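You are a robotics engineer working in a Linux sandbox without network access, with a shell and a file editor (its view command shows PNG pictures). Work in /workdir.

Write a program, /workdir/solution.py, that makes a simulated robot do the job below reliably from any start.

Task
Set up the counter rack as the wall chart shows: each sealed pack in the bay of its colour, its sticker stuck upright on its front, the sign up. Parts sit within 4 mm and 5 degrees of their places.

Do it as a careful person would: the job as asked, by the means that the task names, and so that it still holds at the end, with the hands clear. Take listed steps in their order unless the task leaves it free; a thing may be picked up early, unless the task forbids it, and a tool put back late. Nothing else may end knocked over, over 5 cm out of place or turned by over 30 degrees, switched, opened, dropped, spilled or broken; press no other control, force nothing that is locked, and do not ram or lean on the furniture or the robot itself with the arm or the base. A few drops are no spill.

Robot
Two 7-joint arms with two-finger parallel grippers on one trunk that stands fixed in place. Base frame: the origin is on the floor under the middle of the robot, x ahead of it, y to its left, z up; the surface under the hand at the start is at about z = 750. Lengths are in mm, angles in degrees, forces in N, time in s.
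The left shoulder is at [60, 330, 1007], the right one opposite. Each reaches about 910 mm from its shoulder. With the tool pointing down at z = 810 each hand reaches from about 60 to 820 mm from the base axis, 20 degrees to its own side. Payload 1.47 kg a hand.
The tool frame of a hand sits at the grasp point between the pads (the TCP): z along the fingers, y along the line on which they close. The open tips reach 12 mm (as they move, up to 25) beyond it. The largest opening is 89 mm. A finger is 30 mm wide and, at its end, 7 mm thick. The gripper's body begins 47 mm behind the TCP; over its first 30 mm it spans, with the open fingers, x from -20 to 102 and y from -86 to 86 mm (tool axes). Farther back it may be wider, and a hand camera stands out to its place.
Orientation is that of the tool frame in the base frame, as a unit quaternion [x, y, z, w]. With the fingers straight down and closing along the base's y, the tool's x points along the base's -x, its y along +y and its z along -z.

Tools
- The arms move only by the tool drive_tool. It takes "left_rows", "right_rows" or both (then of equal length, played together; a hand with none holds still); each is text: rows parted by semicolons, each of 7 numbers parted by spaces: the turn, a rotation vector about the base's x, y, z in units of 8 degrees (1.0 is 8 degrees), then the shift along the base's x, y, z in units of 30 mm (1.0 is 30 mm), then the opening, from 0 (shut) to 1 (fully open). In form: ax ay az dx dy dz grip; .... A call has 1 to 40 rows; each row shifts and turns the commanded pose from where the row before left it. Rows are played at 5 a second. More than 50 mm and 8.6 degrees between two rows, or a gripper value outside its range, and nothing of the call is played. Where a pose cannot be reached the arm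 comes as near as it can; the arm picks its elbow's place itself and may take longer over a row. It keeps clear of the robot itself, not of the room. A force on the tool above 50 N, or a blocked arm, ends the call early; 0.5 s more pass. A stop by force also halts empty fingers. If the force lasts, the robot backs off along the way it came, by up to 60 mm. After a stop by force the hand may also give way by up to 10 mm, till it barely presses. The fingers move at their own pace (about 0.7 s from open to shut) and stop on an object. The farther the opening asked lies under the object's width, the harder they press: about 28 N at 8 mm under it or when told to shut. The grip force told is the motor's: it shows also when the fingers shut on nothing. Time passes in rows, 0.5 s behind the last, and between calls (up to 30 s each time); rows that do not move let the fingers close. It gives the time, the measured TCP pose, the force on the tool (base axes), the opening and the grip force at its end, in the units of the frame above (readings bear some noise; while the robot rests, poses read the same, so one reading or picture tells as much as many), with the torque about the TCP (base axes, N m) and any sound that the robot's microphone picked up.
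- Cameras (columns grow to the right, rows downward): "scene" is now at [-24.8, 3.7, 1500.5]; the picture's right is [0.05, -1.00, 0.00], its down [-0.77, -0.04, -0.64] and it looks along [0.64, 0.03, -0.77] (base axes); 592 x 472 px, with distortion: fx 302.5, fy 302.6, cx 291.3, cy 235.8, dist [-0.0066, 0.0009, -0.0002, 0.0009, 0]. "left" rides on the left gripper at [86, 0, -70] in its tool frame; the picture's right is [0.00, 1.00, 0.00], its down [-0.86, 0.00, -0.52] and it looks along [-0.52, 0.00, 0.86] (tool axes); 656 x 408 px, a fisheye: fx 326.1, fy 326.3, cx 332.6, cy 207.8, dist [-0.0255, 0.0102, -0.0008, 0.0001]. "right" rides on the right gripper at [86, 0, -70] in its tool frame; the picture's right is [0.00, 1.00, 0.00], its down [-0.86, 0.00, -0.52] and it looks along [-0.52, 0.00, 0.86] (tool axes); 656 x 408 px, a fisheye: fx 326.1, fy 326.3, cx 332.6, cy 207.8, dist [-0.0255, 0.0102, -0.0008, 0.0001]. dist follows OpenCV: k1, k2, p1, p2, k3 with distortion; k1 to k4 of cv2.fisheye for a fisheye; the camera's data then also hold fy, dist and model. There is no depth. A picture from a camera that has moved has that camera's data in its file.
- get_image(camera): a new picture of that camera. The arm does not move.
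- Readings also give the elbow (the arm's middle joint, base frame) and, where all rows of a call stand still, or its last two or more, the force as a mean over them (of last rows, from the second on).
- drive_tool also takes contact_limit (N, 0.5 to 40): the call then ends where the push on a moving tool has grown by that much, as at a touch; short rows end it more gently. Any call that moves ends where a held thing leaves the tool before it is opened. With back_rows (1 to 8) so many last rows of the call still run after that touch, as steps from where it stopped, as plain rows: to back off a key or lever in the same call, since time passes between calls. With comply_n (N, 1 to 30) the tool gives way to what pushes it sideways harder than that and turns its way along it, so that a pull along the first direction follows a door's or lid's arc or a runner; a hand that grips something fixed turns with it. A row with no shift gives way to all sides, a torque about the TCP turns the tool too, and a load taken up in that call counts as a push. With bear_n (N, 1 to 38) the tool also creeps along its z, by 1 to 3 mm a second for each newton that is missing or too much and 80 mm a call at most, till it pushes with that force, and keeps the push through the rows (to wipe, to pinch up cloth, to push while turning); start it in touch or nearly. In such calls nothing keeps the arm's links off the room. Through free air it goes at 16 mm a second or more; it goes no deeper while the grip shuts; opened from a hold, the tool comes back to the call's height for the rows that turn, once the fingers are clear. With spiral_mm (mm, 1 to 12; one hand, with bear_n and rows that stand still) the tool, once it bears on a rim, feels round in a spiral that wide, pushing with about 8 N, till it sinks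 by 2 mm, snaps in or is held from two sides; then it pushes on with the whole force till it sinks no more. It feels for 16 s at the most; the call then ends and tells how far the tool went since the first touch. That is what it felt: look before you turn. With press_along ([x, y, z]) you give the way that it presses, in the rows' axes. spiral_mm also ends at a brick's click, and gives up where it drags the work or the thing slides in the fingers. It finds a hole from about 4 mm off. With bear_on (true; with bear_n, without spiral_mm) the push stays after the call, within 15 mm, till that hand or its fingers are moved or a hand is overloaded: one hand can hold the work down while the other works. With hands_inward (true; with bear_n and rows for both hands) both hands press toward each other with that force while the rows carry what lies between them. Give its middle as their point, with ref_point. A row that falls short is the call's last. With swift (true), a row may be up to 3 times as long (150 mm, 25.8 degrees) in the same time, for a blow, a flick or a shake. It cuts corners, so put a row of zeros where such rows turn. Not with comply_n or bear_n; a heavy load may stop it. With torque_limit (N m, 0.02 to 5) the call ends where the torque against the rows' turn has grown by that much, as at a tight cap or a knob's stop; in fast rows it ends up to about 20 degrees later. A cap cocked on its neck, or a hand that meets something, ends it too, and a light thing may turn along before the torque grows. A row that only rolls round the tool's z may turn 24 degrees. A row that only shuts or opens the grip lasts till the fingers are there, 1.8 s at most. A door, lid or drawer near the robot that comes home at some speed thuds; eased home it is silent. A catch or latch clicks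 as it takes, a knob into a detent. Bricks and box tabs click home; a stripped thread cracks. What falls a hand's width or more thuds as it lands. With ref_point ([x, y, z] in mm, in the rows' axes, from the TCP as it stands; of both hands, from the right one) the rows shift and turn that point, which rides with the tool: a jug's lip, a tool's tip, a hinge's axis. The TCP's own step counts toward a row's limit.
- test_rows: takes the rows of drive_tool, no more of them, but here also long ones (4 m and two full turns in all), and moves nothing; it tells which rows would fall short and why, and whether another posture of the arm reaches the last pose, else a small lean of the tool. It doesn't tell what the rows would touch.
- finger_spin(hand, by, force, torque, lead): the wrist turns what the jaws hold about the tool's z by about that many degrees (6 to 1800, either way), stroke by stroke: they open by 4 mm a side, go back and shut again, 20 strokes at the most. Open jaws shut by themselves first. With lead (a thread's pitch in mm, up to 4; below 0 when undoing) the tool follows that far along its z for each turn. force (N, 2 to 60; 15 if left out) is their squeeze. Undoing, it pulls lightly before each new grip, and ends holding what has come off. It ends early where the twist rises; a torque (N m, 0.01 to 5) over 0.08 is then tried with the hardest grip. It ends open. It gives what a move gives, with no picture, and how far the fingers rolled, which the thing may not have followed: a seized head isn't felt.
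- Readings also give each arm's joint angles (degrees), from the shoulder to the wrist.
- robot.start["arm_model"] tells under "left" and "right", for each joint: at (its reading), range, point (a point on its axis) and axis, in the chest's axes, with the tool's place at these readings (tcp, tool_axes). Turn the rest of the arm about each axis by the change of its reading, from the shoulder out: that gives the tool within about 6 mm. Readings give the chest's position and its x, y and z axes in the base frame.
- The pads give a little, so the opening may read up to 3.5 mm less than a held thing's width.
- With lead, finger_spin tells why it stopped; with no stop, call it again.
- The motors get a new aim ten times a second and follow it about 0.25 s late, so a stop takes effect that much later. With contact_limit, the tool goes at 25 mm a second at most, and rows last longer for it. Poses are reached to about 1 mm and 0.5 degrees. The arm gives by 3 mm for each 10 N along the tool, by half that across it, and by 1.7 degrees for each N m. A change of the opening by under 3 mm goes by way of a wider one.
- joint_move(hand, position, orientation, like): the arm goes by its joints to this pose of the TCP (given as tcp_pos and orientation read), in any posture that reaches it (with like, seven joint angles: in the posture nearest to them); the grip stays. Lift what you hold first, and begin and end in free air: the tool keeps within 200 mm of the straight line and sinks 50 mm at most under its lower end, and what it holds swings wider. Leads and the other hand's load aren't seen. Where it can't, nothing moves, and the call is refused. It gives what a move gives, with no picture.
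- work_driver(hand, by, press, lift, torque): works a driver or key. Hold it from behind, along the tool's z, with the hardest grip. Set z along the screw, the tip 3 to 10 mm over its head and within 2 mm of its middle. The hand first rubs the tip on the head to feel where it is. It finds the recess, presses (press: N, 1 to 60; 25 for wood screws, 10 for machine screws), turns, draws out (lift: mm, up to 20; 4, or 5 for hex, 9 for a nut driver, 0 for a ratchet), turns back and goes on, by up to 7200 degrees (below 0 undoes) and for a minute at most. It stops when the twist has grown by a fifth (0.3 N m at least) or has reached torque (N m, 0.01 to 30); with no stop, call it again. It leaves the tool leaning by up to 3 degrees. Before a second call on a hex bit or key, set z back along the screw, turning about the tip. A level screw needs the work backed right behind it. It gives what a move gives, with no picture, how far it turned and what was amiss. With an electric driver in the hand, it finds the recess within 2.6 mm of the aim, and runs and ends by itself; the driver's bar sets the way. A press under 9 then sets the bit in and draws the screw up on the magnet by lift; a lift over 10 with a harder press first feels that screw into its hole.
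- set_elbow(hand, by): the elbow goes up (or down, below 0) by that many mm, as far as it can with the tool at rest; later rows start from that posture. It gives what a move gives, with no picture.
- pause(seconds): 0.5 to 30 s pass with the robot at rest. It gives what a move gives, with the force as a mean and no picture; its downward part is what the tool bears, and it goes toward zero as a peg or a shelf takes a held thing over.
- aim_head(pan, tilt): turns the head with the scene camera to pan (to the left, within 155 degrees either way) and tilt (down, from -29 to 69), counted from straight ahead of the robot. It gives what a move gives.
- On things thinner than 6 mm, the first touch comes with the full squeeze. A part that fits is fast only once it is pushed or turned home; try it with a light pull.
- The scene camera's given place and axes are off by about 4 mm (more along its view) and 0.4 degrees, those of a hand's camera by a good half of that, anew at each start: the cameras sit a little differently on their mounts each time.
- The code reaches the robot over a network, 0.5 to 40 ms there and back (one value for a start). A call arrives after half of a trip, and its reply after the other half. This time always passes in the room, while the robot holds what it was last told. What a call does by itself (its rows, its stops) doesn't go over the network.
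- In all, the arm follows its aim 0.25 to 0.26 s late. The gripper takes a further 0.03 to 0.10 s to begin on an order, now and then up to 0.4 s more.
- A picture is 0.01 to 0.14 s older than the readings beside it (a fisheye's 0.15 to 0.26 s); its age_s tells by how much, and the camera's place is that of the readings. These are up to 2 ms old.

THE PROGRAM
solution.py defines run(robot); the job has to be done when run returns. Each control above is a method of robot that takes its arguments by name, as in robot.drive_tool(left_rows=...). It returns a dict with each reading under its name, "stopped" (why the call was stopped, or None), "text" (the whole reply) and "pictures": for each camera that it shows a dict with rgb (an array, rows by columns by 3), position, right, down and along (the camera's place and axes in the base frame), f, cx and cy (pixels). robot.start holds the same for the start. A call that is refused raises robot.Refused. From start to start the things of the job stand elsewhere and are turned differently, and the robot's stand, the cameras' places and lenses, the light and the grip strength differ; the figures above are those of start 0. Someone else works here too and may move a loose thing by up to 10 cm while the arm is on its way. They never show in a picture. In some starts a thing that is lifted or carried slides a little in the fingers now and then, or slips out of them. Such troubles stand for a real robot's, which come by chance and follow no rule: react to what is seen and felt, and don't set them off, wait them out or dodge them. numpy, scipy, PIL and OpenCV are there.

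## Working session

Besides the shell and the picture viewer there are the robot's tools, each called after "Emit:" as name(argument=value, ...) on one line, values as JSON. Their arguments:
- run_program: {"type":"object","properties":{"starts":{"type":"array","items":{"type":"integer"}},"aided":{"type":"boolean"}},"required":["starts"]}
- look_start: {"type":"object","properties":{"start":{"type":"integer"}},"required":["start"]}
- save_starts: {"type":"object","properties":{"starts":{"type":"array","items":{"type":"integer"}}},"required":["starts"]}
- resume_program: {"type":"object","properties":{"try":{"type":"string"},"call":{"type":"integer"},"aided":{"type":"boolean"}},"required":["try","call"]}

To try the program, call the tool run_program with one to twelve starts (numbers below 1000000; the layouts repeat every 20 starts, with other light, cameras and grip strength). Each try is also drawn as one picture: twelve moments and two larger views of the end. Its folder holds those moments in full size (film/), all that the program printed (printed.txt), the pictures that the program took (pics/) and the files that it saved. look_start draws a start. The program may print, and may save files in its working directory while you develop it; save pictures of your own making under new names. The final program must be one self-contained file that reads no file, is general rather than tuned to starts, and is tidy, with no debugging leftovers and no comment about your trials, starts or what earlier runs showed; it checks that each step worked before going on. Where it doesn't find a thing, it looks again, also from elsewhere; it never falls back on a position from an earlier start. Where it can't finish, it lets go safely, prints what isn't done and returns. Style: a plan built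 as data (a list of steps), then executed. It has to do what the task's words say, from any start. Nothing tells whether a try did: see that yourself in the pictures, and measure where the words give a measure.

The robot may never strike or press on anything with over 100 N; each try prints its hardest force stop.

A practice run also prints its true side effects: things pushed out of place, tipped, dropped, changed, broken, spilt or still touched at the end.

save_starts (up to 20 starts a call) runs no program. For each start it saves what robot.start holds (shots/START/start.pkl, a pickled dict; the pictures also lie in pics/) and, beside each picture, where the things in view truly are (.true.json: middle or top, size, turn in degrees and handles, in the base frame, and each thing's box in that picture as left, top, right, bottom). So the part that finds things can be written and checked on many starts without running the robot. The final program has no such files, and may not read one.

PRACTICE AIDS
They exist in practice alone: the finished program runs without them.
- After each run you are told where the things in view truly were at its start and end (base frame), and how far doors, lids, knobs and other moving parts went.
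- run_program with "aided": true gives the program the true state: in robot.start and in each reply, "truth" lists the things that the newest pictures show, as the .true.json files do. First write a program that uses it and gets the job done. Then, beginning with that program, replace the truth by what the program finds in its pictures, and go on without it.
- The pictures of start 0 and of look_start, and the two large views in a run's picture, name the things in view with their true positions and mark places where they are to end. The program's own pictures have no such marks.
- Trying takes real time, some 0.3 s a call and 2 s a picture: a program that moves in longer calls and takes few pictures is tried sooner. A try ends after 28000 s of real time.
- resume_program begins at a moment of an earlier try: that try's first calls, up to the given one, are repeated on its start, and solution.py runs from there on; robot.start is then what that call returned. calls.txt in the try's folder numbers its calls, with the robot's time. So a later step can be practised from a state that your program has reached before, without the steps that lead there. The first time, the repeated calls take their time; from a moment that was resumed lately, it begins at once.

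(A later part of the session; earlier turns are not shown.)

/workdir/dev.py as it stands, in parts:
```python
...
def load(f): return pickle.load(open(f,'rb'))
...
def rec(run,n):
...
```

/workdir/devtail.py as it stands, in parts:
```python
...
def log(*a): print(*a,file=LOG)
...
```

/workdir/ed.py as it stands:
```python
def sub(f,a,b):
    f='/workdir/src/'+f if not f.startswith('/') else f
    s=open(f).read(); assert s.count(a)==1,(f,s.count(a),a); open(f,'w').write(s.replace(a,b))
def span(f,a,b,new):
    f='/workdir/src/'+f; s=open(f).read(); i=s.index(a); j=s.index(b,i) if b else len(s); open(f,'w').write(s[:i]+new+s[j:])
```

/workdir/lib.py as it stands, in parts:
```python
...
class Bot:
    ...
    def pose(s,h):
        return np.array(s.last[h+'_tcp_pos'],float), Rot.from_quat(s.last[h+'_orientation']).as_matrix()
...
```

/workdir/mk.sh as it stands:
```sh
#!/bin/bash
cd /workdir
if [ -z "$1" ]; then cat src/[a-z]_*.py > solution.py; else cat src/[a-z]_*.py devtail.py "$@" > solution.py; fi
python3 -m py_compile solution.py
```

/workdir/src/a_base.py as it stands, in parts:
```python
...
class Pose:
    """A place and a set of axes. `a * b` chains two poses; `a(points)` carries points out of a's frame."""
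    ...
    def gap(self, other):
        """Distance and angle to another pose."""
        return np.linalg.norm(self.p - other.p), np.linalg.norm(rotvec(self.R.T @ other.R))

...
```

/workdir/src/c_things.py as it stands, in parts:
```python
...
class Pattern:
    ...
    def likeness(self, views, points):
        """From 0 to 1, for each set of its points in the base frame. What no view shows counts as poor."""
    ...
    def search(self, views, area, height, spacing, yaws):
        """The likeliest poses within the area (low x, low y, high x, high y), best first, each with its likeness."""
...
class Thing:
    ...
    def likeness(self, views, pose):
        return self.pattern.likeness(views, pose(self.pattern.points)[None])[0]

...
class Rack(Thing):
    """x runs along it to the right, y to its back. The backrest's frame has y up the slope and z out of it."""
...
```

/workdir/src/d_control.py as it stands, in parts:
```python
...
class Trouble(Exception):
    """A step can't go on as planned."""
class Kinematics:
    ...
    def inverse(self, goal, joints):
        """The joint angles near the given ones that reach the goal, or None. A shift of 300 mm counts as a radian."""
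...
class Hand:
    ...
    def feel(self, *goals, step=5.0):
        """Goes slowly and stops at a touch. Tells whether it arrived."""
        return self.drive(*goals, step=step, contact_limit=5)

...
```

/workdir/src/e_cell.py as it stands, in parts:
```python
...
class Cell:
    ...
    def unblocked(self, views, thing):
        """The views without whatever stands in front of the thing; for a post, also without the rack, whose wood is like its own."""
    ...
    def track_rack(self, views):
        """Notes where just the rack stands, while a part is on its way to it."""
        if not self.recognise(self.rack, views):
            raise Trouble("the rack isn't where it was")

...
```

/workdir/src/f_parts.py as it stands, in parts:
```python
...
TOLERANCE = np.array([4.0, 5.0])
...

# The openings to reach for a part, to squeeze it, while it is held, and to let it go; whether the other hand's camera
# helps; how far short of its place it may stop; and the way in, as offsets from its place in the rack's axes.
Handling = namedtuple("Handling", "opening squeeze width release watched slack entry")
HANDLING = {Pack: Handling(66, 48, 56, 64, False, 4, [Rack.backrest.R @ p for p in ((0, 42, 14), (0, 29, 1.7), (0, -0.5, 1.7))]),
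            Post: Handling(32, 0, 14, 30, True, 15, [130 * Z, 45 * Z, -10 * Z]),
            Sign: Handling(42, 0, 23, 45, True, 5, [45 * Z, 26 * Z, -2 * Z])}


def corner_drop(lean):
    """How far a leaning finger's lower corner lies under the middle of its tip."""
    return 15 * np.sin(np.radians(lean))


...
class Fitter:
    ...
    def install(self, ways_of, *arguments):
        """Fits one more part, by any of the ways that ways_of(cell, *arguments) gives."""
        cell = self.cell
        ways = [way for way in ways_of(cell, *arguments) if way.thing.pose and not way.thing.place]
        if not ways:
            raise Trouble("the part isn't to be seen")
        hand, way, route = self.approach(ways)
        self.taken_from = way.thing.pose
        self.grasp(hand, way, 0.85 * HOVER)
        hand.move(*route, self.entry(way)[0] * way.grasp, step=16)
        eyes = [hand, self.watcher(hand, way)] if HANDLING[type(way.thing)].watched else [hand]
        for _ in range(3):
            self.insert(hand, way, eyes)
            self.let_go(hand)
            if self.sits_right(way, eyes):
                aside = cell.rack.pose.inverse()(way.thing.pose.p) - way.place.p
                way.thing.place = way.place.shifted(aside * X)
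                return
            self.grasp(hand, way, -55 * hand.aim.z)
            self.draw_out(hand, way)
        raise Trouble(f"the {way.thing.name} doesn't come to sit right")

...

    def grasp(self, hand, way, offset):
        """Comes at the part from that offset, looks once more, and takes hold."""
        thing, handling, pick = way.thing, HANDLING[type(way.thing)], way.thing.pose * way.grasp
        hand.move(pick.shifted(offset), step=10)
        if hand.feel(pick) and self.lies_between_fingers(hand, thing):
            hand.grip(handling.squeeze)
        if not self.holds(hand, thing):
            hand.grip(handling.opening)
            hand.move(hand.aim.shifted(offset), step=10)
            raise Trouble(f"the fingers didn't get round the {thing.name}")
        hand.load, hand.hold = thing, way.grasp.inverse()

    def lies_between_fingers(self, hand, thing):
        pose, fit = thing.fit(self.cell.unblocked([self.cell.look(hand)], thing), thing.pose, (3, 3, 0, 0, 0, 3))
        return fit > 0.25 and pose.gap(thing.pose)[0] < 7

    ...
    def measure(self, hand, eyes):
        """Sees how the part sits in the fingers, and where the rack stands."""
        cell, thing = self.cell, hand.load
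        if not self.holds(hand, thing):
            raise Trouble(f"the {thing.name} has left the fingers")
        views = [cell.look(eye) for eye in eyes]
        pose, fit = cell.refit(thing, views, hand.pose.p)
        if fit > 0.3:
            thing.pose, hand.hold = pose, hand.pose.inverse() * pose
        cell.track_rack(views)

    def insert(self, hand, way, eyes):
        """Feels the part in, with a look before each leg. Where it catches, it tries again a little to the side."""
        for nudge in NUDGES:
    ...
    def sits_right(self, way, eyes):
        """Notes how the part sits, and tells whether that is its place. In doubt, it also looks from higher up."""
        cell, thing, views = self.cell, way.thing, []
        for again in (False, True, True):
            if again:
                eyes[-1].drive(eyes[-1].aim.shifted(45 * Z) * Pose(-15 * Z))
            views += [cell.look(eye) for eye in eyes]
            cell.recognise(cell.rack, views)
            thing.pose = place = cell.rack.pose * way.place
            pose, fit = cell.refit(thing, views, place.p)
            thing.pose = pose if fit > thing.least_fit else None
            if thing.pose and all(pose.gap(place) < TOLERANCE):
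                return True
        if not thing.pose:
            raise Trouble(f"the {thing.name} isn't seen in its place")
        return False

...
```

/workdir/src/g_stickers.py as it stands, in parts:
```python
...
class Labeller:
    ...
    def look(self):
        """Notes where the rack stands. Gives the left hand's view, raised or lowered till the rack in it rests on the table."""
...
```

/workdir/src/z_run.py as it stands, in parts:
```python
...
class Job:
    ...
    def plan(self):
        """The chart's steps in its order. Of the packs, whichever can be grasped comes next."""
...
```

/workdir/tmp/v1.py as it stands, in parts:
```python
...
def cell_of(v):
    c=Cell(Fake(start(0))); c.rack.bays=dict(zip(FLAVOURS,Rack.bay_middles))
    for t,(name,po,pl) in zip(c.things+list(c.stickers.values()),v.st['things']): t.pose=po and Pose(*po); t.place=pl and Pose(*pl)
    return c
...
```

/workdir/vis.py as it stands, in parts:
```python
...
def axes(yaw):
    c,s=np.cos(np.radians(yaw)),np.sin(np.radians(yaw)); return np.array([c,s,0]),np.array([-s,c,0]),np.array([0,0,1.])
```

```bash
cd /workdir; sed -n 60,100p dev.py; cat > tmp/b2.py <<'E'
import sys; part=int(sys.argv[1]); sys.argv=sys.argv[:1]; __name__='x'; exec(open('tmp/v1.py').read())
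import re
cases=[]
for f in sorted(glob.glob('/workdir/runs/03[0-9]_*/log.txt')):
    r=f.split('/')[-2]
    for l in open(f):
        if ' pic ' in l: n=int(l.split()[0][1:])
        m=re.match(r'E between (.*?) (True|False) fit (\S+) \[(.*?)\] err (.*)',l)
        if m: cases.append((r,n,m[1],m[5]))
out=[]
for r,n,name,err in cases[part::2]:
    v=rec(r,n); c=cell_of(v)
    ths=[t for t in c.things if t.name==name and t.pose and not t.place]
    th=min(ths,key=lambda t:np.linalg.norm(t.pose.p-v.pose.p)); P=th.pose
    if P.p[2]>790: continue
    ax=Y if isinstance(th,Pack) else X; row={}
    for s in (0,-16,16,-26,26,-52,52):
        th.pose=P*Pose(s*ax); views=c.unblocked([v],th)
        p,fit=th.fit(views,th.pose,(3,3,0,0,0,3)); row[s]=(fit,p.gap(th.pose)[0],th.likeness(views,p))
    th.pose=P; views=c.unblocked([v],th); sh=np.arange(-100,101,4)
    lk=th.pattern.likeness(views,np.array([(P*Pose(s*ax))(th.pattern.points) for s in sh]))
    out.append((r,n,name,err,row,lk))
pickle.dump(out,open('tmp/b2_%d.pkl'%part,'wb'))
E
export OMP_NUM_THREADS=1; (./py tmp/b2.py 0 & ./py tmp/b2.py 1; wait); cat > tmp/b3.py <<'E'
import pickle,numpy as np
np.set_printoptions(suppress=True,precision=2,linewidth=170)
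O=pickle.load(open('tmp/b2_0.pkl','rb'))+pickle.load(open('tmp/b2_1.pkl','rb')); sh=np.arange(-100,101,4)
bad={('039_start123',23),('030_start60',44),('037_start113',46),('031_start84',280)}
for o in O:
    if o[:2] in bad: print(o[:4],np.array(o[4][0]),sh[o[5].argmax()],o[5].max().round(2))
for name in sorted({o[2] for o in O}):
    G=[o for o in O if o[2]==name and o[:2] not in bad]; print(name,len(G))
    A=np.array([o[4][0] for o in G]); print('   0: min fit',A[:,0].min().round(2),'max gap',A[:,1].max().round(1),'like',np.percentile(A[:,2],(0,10,50)),'merit',np.percentile(A[:,0]*A[:,2],(0,10,50)),'best shift',np.percentile([sh[o[5].argmax()] for o in G],(0,10,90,100)),'ratio',max(o[5].max()/o[4][0][2] for o in G).round(2))
    for s in (-16,16,-26,26,-52,52):
        A=np.array([o[4][s] for o in G]); ok=A[:,1]<3
        if ok.any(): print('  ',s,'gap<3:',ok.sum(),'max fit',A[ok,0].max().round(2),'max like',A[ok,2].max().round(2),'max merit',(A[ok,0]*A[ok,2]).max().round(2),'min ratio',min(o[5].max()/o[4][s][2] for o,k in zip(G,ok) if k).round(2))
E
python3 tmp/b3.py
```

```text
            if not any(np.linalg.norm(np.subtract(u['centre'],x['centre']))<5 for u in T.get(x['name'],[])): T.setdefault(x['name'],[]).append(x)
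    return out,T
def _rays(self, pixels):
    xy = (np.asarray(pixels, float) - self.centre) / self.focal
    radius = np.linalg.norm(xy, axis=-1, keepdims=True) + 1e-9
    angle = radius
    for _ in range(6):
        angle = radius / (self._bend(angle) if self.fisheye else 1 + self.dist[0] * angle ** 2)
    angle = angle if self.fisheye else np.arctan(angle)
    return np.concatenate([xy / radius * np.sin(angle), np.cos(angle)], -1) @ self.pose.R.T
View.rays=_rays
def rpose(rd,h): return Pose(rd[h+'_tcp_pos'],Rotation.from_quat(rd[h+'_orientation']).as_matrix())
def mkview(p,M,h,rd,W=GREY):
    v=View(p,M,W)
    if h=='scene': return v
    w=rd[h+'_grip_width']; return v.without([b.carried(rpose(rd,h)) for b in finger_solids(w)+body_solids(w)[:4]])
def sviews(s):
    o,T=survey(s); W={h:mkview(*o[t]).table_colour() for h,t in (('left','L2'),('right','R1'),('scene','S'))}
    return {t:mkview(*o[t],W[o[t][2]]) for t in o},T
def rec(run,n):
    p,t,rd,c,st=load(glob.glob(f'/workdir/runs/{run}')[0]+'/%03d.pkl'%n); m,W,ld=st['hands'][c]
    o='left' if c=='right' else 'right'
    v=View(p,Pose(*m) if m else Pose(),W); raw=copy.copy(v)
    v=v.without([b.carried(rpose(rd,c)) for b in hand_solids(rd[c+'_grip_width'])[:8]]+[b.carried(rpose(rd,o)) for b in hand_solids(rd[o+'_grip_width'])])
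    v.T={}
    for x in t or []: v.T.setdefault(x['name'],[]).append(x)
    v.rd,v.side,v.st=rd,c,st; v.things={}
    for name,po,pl in st['things']: v.things.setdefault(name,[]).append(po and Pose(*po))
    return v
def im8(v,gain=1.2): return np.ascontiguousarray(np.clip(v.rgb[::-1,::-1]*gain,0,255).astype(np.uint8))
def pics(run):
    out=[]; step=''
    for l in open(glob.glob(f'/workdir/runs/{run}')[0]+'/log.txt'):
        if l.startswith('E >>'): step=l[5:].strip()
        if ' pic ' in l: w=l.split(); out.append((int(w[0][1:]),w[2],w[3],step))
    return out
def truepack(v,k):
    t=v.T['sealed %s pack'%NAMES[k]][0]; return tpose(t)*Pose(R=turn(X,t['tilt']))
('039_start123', 23, 'berry pack', '[-6.  56.9  0. ] y-0.8 t0/0') [0.35 6.84 0.28] -56 0.62
('030_start60', 44, 'pillow pack', '[-0.2 66.7  0. ] y-0.2 t0/0') [0.18 1.43 0.26] -60 0.7
('031_start84', 280, 'post', '[-53.4 -30.8   0. ] y-88.7 t0/90') [0.   0.   0.26] -100 0.32
('037_start113', 46, 'pillow pack', '[17.1 62.  -2. ] y-2.1 t0/6') [0.16 3.61 0.23] -52 0.48
berry pack 53
   0: min fit 0.79 max gap 0.8 like [0.47 0.56 0.61] merit [0.44 0.49 0.57] best shift [-4. -4.  0.  4.] ratio 1.17
   -16 gap<3: 2 max fit 0.28 max like 0.43 max merit 0.1 min ratio 1.47
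   16 gap<3: 8 max fit 0.22 max like 0.46 max merit 0.09 min ratio 1.42
   -26 gap<3: 53 max fit 0.81 max like 0.59 max merit 0.41 min ratio 1.08
   26 gap<3: 53 max fit 1.0 max like 0.47 max merit 0.45 min ratio 1.44
   -52 gap<3: 53 max fit 0.69 max like 0.5 max merit 0.33 min ratio 1.19
   52 gap<3: 53 max fit 1.0 max like 0.38 max merit 0.37 min ratio 1.59
matcha pack 54
   0: min fit 0.78 max gap 0.7 like [0.35 0.45 0.54] merit [0.28 0.37 0.47] best shift [-28. -28.   0. 100.] ratio 1.17
   -16 gap<3: 3 max fit 0.24 max like 0.42 max merit 0.1 min ratio 1.26
   16 gap<3: 11 max fit 0.21 max like 0.39 max merit 0.08 min ratio 1.47
   -26 gap<3: 54 max fit 0.67 max like 0.57 max merit 0.38 min ratio 0.99
   26 gap<3: 54 max fit 0.98 max like 0.46 max merit 0.44 min ratio 1.38
   -52 gap<3: 54 max fit 0.71 max like 0.46 max merit 0.33 min ratio 1.28
   52 gap<3: 54 max fit 1.0 max like 0.36 max merit 0.36 min ratio 1.65
pillow pack 53
   0: min fit 0.57 max gap 0.8 like [0.44 0.55 0.66] merit [0.31 0.41 0.56] best shift [-4.  0.  4.  8.] ratio 1.1
   -16 gap<3: 53 max fit 0.8 max like 0.64 max merit 0.5 min ratio 1.04
   16 gap<3: 53 max fit 0.96 max like 0.57 max merit 0.52 min ratio 1.25
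   52 gap<3: 1 max fit 0.47 max like 0.36 max merit 0.17 min ratio 1.38
post 95
   0: min fit 0.82 max gap 1.5 like [0.41 0.46 0.56] merit [0.37 0.44 0.55] best shift [-8. -4.  4. 16.] ratio 1.17
   -16 gap<3: 95 max fit 1.0 max like 0.62 max merit 0.46 min ratio 1.01
   16 gap<3: 95 max fit 1.0 max like 0.54 max merit 0.48 min ratio 0.99
   -26 gap<3: 95 max fit 0.88 max like 0.34 max merit 0.29 min ratio 1.58
   26 gap<3: 95 max fit 0.88 max like 0.32 max merit 0.28 min ratio 1.66
   -52 gap<3: 95 max fit 0.85 max like 0.36 max merit 0.3 min ratio 1.5
   52 gap<3: 95 max fit 0.85 max like 0.34 max merit 0.28 min ratio 1.58
sign 45
   0: min fit 0.86 max gap 0.9 like [0.45 0.58 0.69] merit [0.41 0.55 0.65] best shift [-96.  -92.  -15.2  56. ] ratio 1.19
   -16 gap<3: 45 max fit 1.0 max like 0.79 max merit 0.79 min ratio 1.0
   16 gap<3: 45 max fit 1.0 max like 0.68 max merit 0.68 min ratio 1.1
   -26 gap<3: 45 max fit 1.0 max like 0.79 max merit 0.79 min ratio 1.0
   26 gap<3: 45 max fit 0.96 max like 0.68 max merit 0.65 min ratio 1.04
   -52 gap<3: 45 max fit 1.0 max like 0.79 max merit 0.79 min ratio 0.98
   52 gap<3: 45 max fit 0.96 max like 0.67 max merit 0.64 min ratio 1.06
tart pack 54
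   0: min fit 0.94 max gap 0.8 like [0.46 0.5  0.57] merit [0.45 0.48 0.56] best shift [-8. -4. -4.  0.] ratio 1.23
   -16 gap<3: 13 max fit 0.23 max like 0.54 max merit 0.12 min ratio 1.15
   16 gap<3: 3 max fit 0.0 max like 0.42 max merit 0.0 min ratio 1.45
   -26 gap<3: 2 max fit 0.19 max like 0.43 max merit 0.08 min ratio 1.66
   26 gap<3: 1 max fit 0.16 max like 0.34 max merit 0.05 min ratio 1.55
   -52 gap<3: 25 max fit 0.15 max like 0.37 max merit 0.05 min ratio 1.72
   52 gap<3: 51 max fit 0.0 max like 0.44 max merit 0.0 min ratio 1.49
```

```bash
cd /workdir; grep -h "E sits .* False" runs/03[0-9]_*/log.txt | sort | uniq -c | head -20; for r in 039_start127 037_start115; do grep -B12 -A22 -m1 "E sits pillow pack False" runs/$r/log.txt | grep -v "recog rack" | cut -c1-175; echo; done; grep -B8 -A3 TROUBLE runs/039_start127/log.txt | cut -c1-170
```

```text
      1 E sits pillow pack False fit 0.85 [1.6 5.9]
      1 E sits pillow pack False fit 0.89 [0.7 5.5]
      1 E sits pillow pack False fit 0.89 [1.  6.2]
      1 E sits pillow pack False fit 0.93 [0.4 5.9]
      1 E sits pillow pack False fit 0.95 [0.5 5.6]
  #56 drive l let_go/back_off [580 -25 881] F [0.2, -0.5, 0.1] w 63.9  
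  #58 pic l sits_right/look
E refit pillow pack fit 0.87 moved [ 1.1 -0.5  2.9] [-11.   0.  -0.] err [-0.5 -1.1  2.5] y-0.4 t49/60 was [-1.6 -0.2 -0.2] y-0.4 t60/60
  #59 drive l install/sits_right [572 -26 938] F [0.0, 0.3, -0.3] w 63.9  
  #61 pic l sits_right/look
E refit pillow pack fit 0.91 moved [1.4 0.  0.9] [-7.3  0.1  0. ] err [-0.4 -0.3  0.6] y-0.3 t53/60 was [-1.7 -0.2 -0.2] y-0.4 t60/60
  #62 drive l install/sits_right [565 -24 998] F [0.0, 0.1, 0.3] w 63.9  
  #64 pic l sits_right/look
E refit pillow pack fit 0.85 moved [1.4 0.2 0.8] [-5.9  0.1  0. ] err [-0.4 -0.1  0.6] y-0.3 t54/60 was [-1.8 -0.2 -0.2] y-0.4 t60/60
E sits pillow pack False fit 0.85 [1.6 5.9]
  #65 drive l install/grasp [585 -28 881] F [0.3, 0.8, -0.1] w 63.9  
  #66 drive l install/grasp/feel [615 -26 835] F [-0.2, -0.4, 0.6] w 63.9  
  #68 pic l lies_between_fingers/look
E between pillow pack True fit 0.33 [0.4 0.5] err [-0.4 -0.1  0.6] y-0.3 t54/60
  #69 drive l install/grasp/grip [615 -26 835] F [-0.2, 0.8, 0.1] w 56.3  
  #70 drive l install/draw_out [622 -25 877] F [-0.3, -0.3, -0.3] w 56.3  
  #72 pic l insert/measure/look
E refit pillow pack fit 0.62 moved [-0.  -5.1 -4.4] [ 3.4 -0.   0.1] err [-0.2  1.  -1.6] y0.5 t63/66 was [-0.2  6.2  2.9] y0.5 t60/66
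  #73 drive l install/insert/feel [627 -27 868] F [-0.4, -0.9, 0.1] w 56.3  
  #75 pic l insert/measure/look
E refit pillow pack fit 0.66 moved [-0.2 -0.2  0.5] [-0.7 -0.   0.1] err [-0.3  0.3 -1. ] y-0.2 t60/63 was [-0.1  0.5 -1.4] y-0.2 t60/63
  #76 drive l install/insert/feel [612 -26 844] F [1.5, -0.5, 1.5] w 56.3  
  #77 drive l install/let_go/grip [611 -26 843] F [-0.2, -0.5, -0.6] w 63.9  
  #78 drive l let_go/back_off [588 -24 890] F [-0.6, -0.3, -0.1] w 63.9  
  #80 pic l sits_right/look
E refit pillow pack fit 1.00 moved [ 0.   0.3 -1.5] [-5.3 -0.  -0. ] err [ 0.1  0.4 -1.8] y-0.4 t55/60 was [ 0.  -0.1 -0.4] y-0.4 t60/60
  #81 drive l install/sits_right [579 -25 948] F [0.1, -0.9, -0.9] w 63.9  
  #83 pic l sits_right/look

  #53 drive l let_go/back_off [619   5 880] F [-0.8, -0.2, -0.4] w 64.0  
  #55 pic l sits_right/look
E refit pillow pack fit 1.00 moved [ 0.1  0.  -0.8] [-6.4 -0.   0. ] err [-0.2 -0.3 -0.6] y0.0 t54/60 was [-0.4 -0.4  0.2] y0.0 t60/60
  #56 drive l install/sits_right [612   4 938] F [0.0, 0.0, 0.4] w 64.0  
  #58 pic l sits_right/look
E refit pillow pack fit 0.98 moved [ 0.1 -0.1  0.2] [-7.2 -0.   0. ] err [-0.1 -0.7  0.6] y0.1 t53/60 was [-0.2 -0.6  0.4] y0.1 t60/60
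  #59 drive l install/sits_right [605   3 996] F [0.4, -0.2, -0.8] w 64.0  
  #61 pic l sits_right/look
E refit pillow pack fit 0.93 moved [0.  0.1 0.4] [-5.9 -0.  -0. ] err [ 0.  -0.6  0.8] y0.1 t54/60 was [-0.  -0.6  0.5] y0.1 t60/60
E sits pillow pack False fit 0.93 [0.4 5.9]
  #62 drive l install/grasp [621   7 882] F [-0.4, -0.1, 0.8] w 64.0  
  #63 drive l install/grasp/feel [652   8 835] F [-0.5, -0.3, -0.5] w 64.0  
  #65 pic l lies_between_fingers/look
E between pillow pack True fit 0.54 [1.3 0.5] err [ 0.  -0.6  0.8] y0.1 t54/60
  #66 drive l install/grasp/grip [652   7 836] F [-0.2, 0.1, -0.7] w 56.0  
  #67 drive l install/draw_out [660   7 877] F [0.1, -0.1, -1.3] w 56.0  
  #69 pic l insert/measure/look
E refit pillow pack fit 0.74 moved [-0.3  0.3 -1.6] [ 3.9 -0.   0. ] err [-0.2  0.6 -1.6] y0.2 t64/66 was [0.1 0.5 0. ] y0.2 t60/66
  #70 drive l install/insert/feel [663   7 862] F [0.4, 0.5, 0.4] w 56.0  
  #72 pic l insert/measure/look
E refit pillow pack fit 0.72 moved [-0.4 -0.2  0.7] [-0.3 -0.   0.1] err [-1.3  0.5 -1.5] y0.1 t60/62 was [-0.8  0.7 -2.2] y0.1 t60/62
  #73 drive l install/insert/feel [649   6 837] F [1.1, -0.2, 0.7] w 56.0  
  #74 drive l install/let_go/grip [649   6 836] F [-0.5, 0.6, 0.0] w 64.2  
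  #75 drive l let_go/back_off [624   4 885] F [-0.1, -0.1, 0.2] w 64.2  
  #77 pic l sits_right/look
E refit pillow pack fit 0.97 moved [ 0.2  0.3 -2.7] [-3.  0. -0.] err [-0.  -0.2 -2.1] y0.0 t57/60 was [-0.2 -0.6  0.6] y0.0 t60/60
E sits pillow pack True fit 0.97 [2.7 3. ]
E >> seat the third pack
E plan ('tart pack', 'left', 'lean 30', 37)

E recog post True fit 0.80 like 0.58 moved [2.  0.3] err [ 1.  -1.2  0. ] y39.3 t0/90
E find post False False err [ 1.  -1.2  0. ] y39.3 t0/90
  #280 drive l install/grasp [511   5 841] F [0.5, 0.7, -1.0] w 32.0  
  #281 drive l install/grasp/feel [512   6 780] F [0.3, 0.5, 0.3] w 32.0  
  #283 pic l lies_between_fingers/look
E between post True fit 1.00 [0.3 0.1] err [ 1.  -1.2  0. ] y39.3 t0/90
  #284 drive l install/grasp/grip [511   5 780] F [0.1, 0.1, -0.2] w 14.1  
  #285 drive l carry_out/install [526  13 912] F [0.4, -0.1, -0.2] w 0.3 STOP stopped in row 12 (left hand): the held thing left the tool heard: thud 
E TROUBLE the left hand didn't arrive (stopped in row 12 (left hand): the held thing left the tool; the commanded pose is now the measured one)
E >> stand the left post: the left hand didn't arrive (stopped in row 12 (left hand): the held thing left the tool; the commanded pose is now the measured one)
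  #286 drive l clear_hands/park/go [ 524   16 1024] F [-1.0, 0.4, -0.8] w 0.3  
  #287 joint l clear_hands/park/go/swing [ 330  560 1080] F [0.1, 0.3, 0.0] w 0.3  [-55 -25  11 122   5  82 135]
```

```bash
cd /workdir; cat > tmp/d1.py <<'E'
import re,glob
n=0
for f in sorted(glob.glob('/workdir/runs/0[23][0-9]_*/log.txt')):
    r=f.split('/')[-2]; step=''; plan=''; L=open(f).read().split('\n'); n+=1; lastgrip=''
    for i,l in enumerate(L):
        if l.startswith('E >>') and ':' not in l: step=l[5:]
        if l.startswith('E plan'): plan=l[7:]
        if 'grasp/grip' in l or 'peel/grip' in l: lastgrip=re.search(r'\[.*?\]',l)[0]
        if '  #' in l and ('left the tool' in l or 'thud' in l) or 'TROUBLE' in l and 'left the fingers' in l:
            print(r,step,plan[:22],'from',lastgrip,'|',re.sub(r'F \[.*?\]','',l)[:110].replace('STOP stopped in','').replace('the held thing',''))
print(n)
E
python3 tmp/d1.py
```

```text
027_start49 seat the second pack ('pillow pack', 'left' from [409 153 779] |   #57 drive l carry_out/install [428 140 863]  w 48.6  row 10 (left hand):  left 
028_start51 stand the left post ('post', 'left', 'lean from [352 138 780] |   #286 drive l carry_out/install [380 147 913]  w 0.1  row 13 (left hand):  left 
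030_start46 seat the last pack ('matcha pack', 'left' from [647 317 780] |   #158 drive l carry_out/install [561 184 828]  w 48.2  row 15 (left hand):  left
030_start76 stand the right post ('post', 'right', 'lea from [481  37 780] |   #308 drive r carry_out/install [511   0 892]  w 0.3  row 11 (right hand):  left
031_start81 stand the left post ('post', 'left', 'lean from [365 -18 782] |   #277 drive l carry_out/install [387   5 858]  w 0.0  row 9 (left hand):  left t
031_start81 put up the sign ('sign', 'right', 'lea from [ 375 -224  791] |   #383 drive r carry_out/install [ 401 -188  876]  w 0.0  row 10 (right hand):  l
031_start85 put up the sign ('sign', 'right', 'lea from [ 436 -280  792] |   #336 drive r carry_out/install [ 456 -259  874]  w 0.2  row 9 (right hand):  le
031_start88 stand the left post ('post', 'left', 'lean from [477 -82 780] |   #258 drive l carry_out/install [500 -58 870]  w 0.0  row 9 (left hand):  left t
032_start91 seat the third pack ('matcha pack', 'left' from [502 350 779] |   #249 drive l carry_out/install [499 277 915]  w 69.8  heard: thud 
032_start93 stand the left post ('post', 'left', 'lean from [415 -25 780] |   #248 drive l carry_out/install [377  16 878]  w 28.0  heard: thud 
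032_start93 stand the left post ('post', 'left', 'lean from [360  15 782] |   #275 drive l install [343  52 888]  w 0.2  row 11 (left hand):  left the tool 
032_start93 stand the right post ('post', 'right', 'lea from [435  17 780] |   #344 drive r carry_out/install [505 -46 952]  w 28.1  heard: thud 
032_start95 seat the first pack ('pillow pack', 'right from [511 135 779] |   #51 drive r carry_out/install [465  79 836]  w 69.2  heard: thud 
032_start99 stand the left post ('post', 'left', 'lean from [419  48 781] |   #268 drive l carry_out/install [392  81 898]  w 28.2  heard: thud 
032_start99 stand the right post ('post', 'right', 'lea from [453 -93 781] |   #325 drive r carry_out/install [ 477 -101  927]  w 28.0  heard: thud 
037_start111 seat the third pack ('tart pack', 'left',  from [459 395 778] |   #119 drive l carry_out/install [461 379 836]  w 48.5  row 7 (left hand):  left 
039_start127 stand the left post ('post', 'left', 'lean from [511   5 780] |   #285 drive l carry_out/install [526  13 912]  w 0.3  row 12 (left hand):  left 
76
```

```bash
cd /workdir; cat > tmp/e.py <<'E'
from ed import *
span('f_parts.py','# The openings to reach for a part','\n\ndef corner_drop','''# The openings to reach for a part, to squeeze it, while it is held, and to let it go; whether the other hand's camera
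# helps; how far short of its place it may stop; how near to its place it must then be seen (a pack's tilt is hard to
# see, and is set by its bay); and the way in, as offsets from its place in the rack's axes.
Handling = namedtuple("Handling", "opening squeeze width release watched slack tolerance entry")
HANDLING = {Pack: Handling(66, 48, 56, 64, False, 4, TOLERANCE * (1, 2),
                           [Rack.backrest.R @ offset for offset in ((0, 42, 14), (0, 29, 1.7), (0, -0.5, 1.7))]),
            Post: Handling(32, 0, 14, 30, True, 15, TOLERANCE, [130 * Z, 45 * Z, -10 * Z]),
            Sign: Handling(42, 0, 23, 45, True, 5, TOLERANCE, [45 * Z, 26 * Z, -2 * Z])}
''')
sub('f_parts.py','all(pose.gap(place) < TOLERANCE)','all(pose.gap(place) < HANDLING[type(thing)].tolerance)')
sub('f_parts.py','self.grasp(hand, way, -55 * hand.aim.z)','self.grasp(hand, way, -55 * hand.aim.z, loose=False)')
sub('f_parts.py','''    def grasp(self, hand, way, offset):
        """Comes at the part from that offset, looks once more, and takes hold."""''','''    def grasp(self, hand, way, offset, loose=True):
        """Comes at the part from that offset and takes hold; of a loose one, only after a last look."""''')
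sub('f_parts.py','if hand.feel(pick) and self.lies_between_fingers(hand, thing):','if hand.feel(pick) and (not loose or self.lies_between_fingers(hand, thing)):')
sub('f_parts.py','return fit > 0.25 and pose.gap(thing.pose)[0] < 7','return fit > 0.48 and pose.gap(thing.pose)[0] < 4')
sub('f_parts.py','''        if fit > 0.3:
            thing.pose, hand.hold = pose, hand.pose.inverse() * pose
        cell.track_rack(views)
''','''        if fit > 0.3:
            slide, thing.pose, hand.hold = max(pose.gap(thing.pose)), pose, hand.pose.inverse() * pose
            if slide > 28:
                raise Trouble(f"the {thing.name} has slid too far in the fingers")
        cell.track_rack(views)
''')
E
PYTHONPATH=. python3 tmp/e.py; ./mk.sh /dev/null
```

```text
(no output)
```

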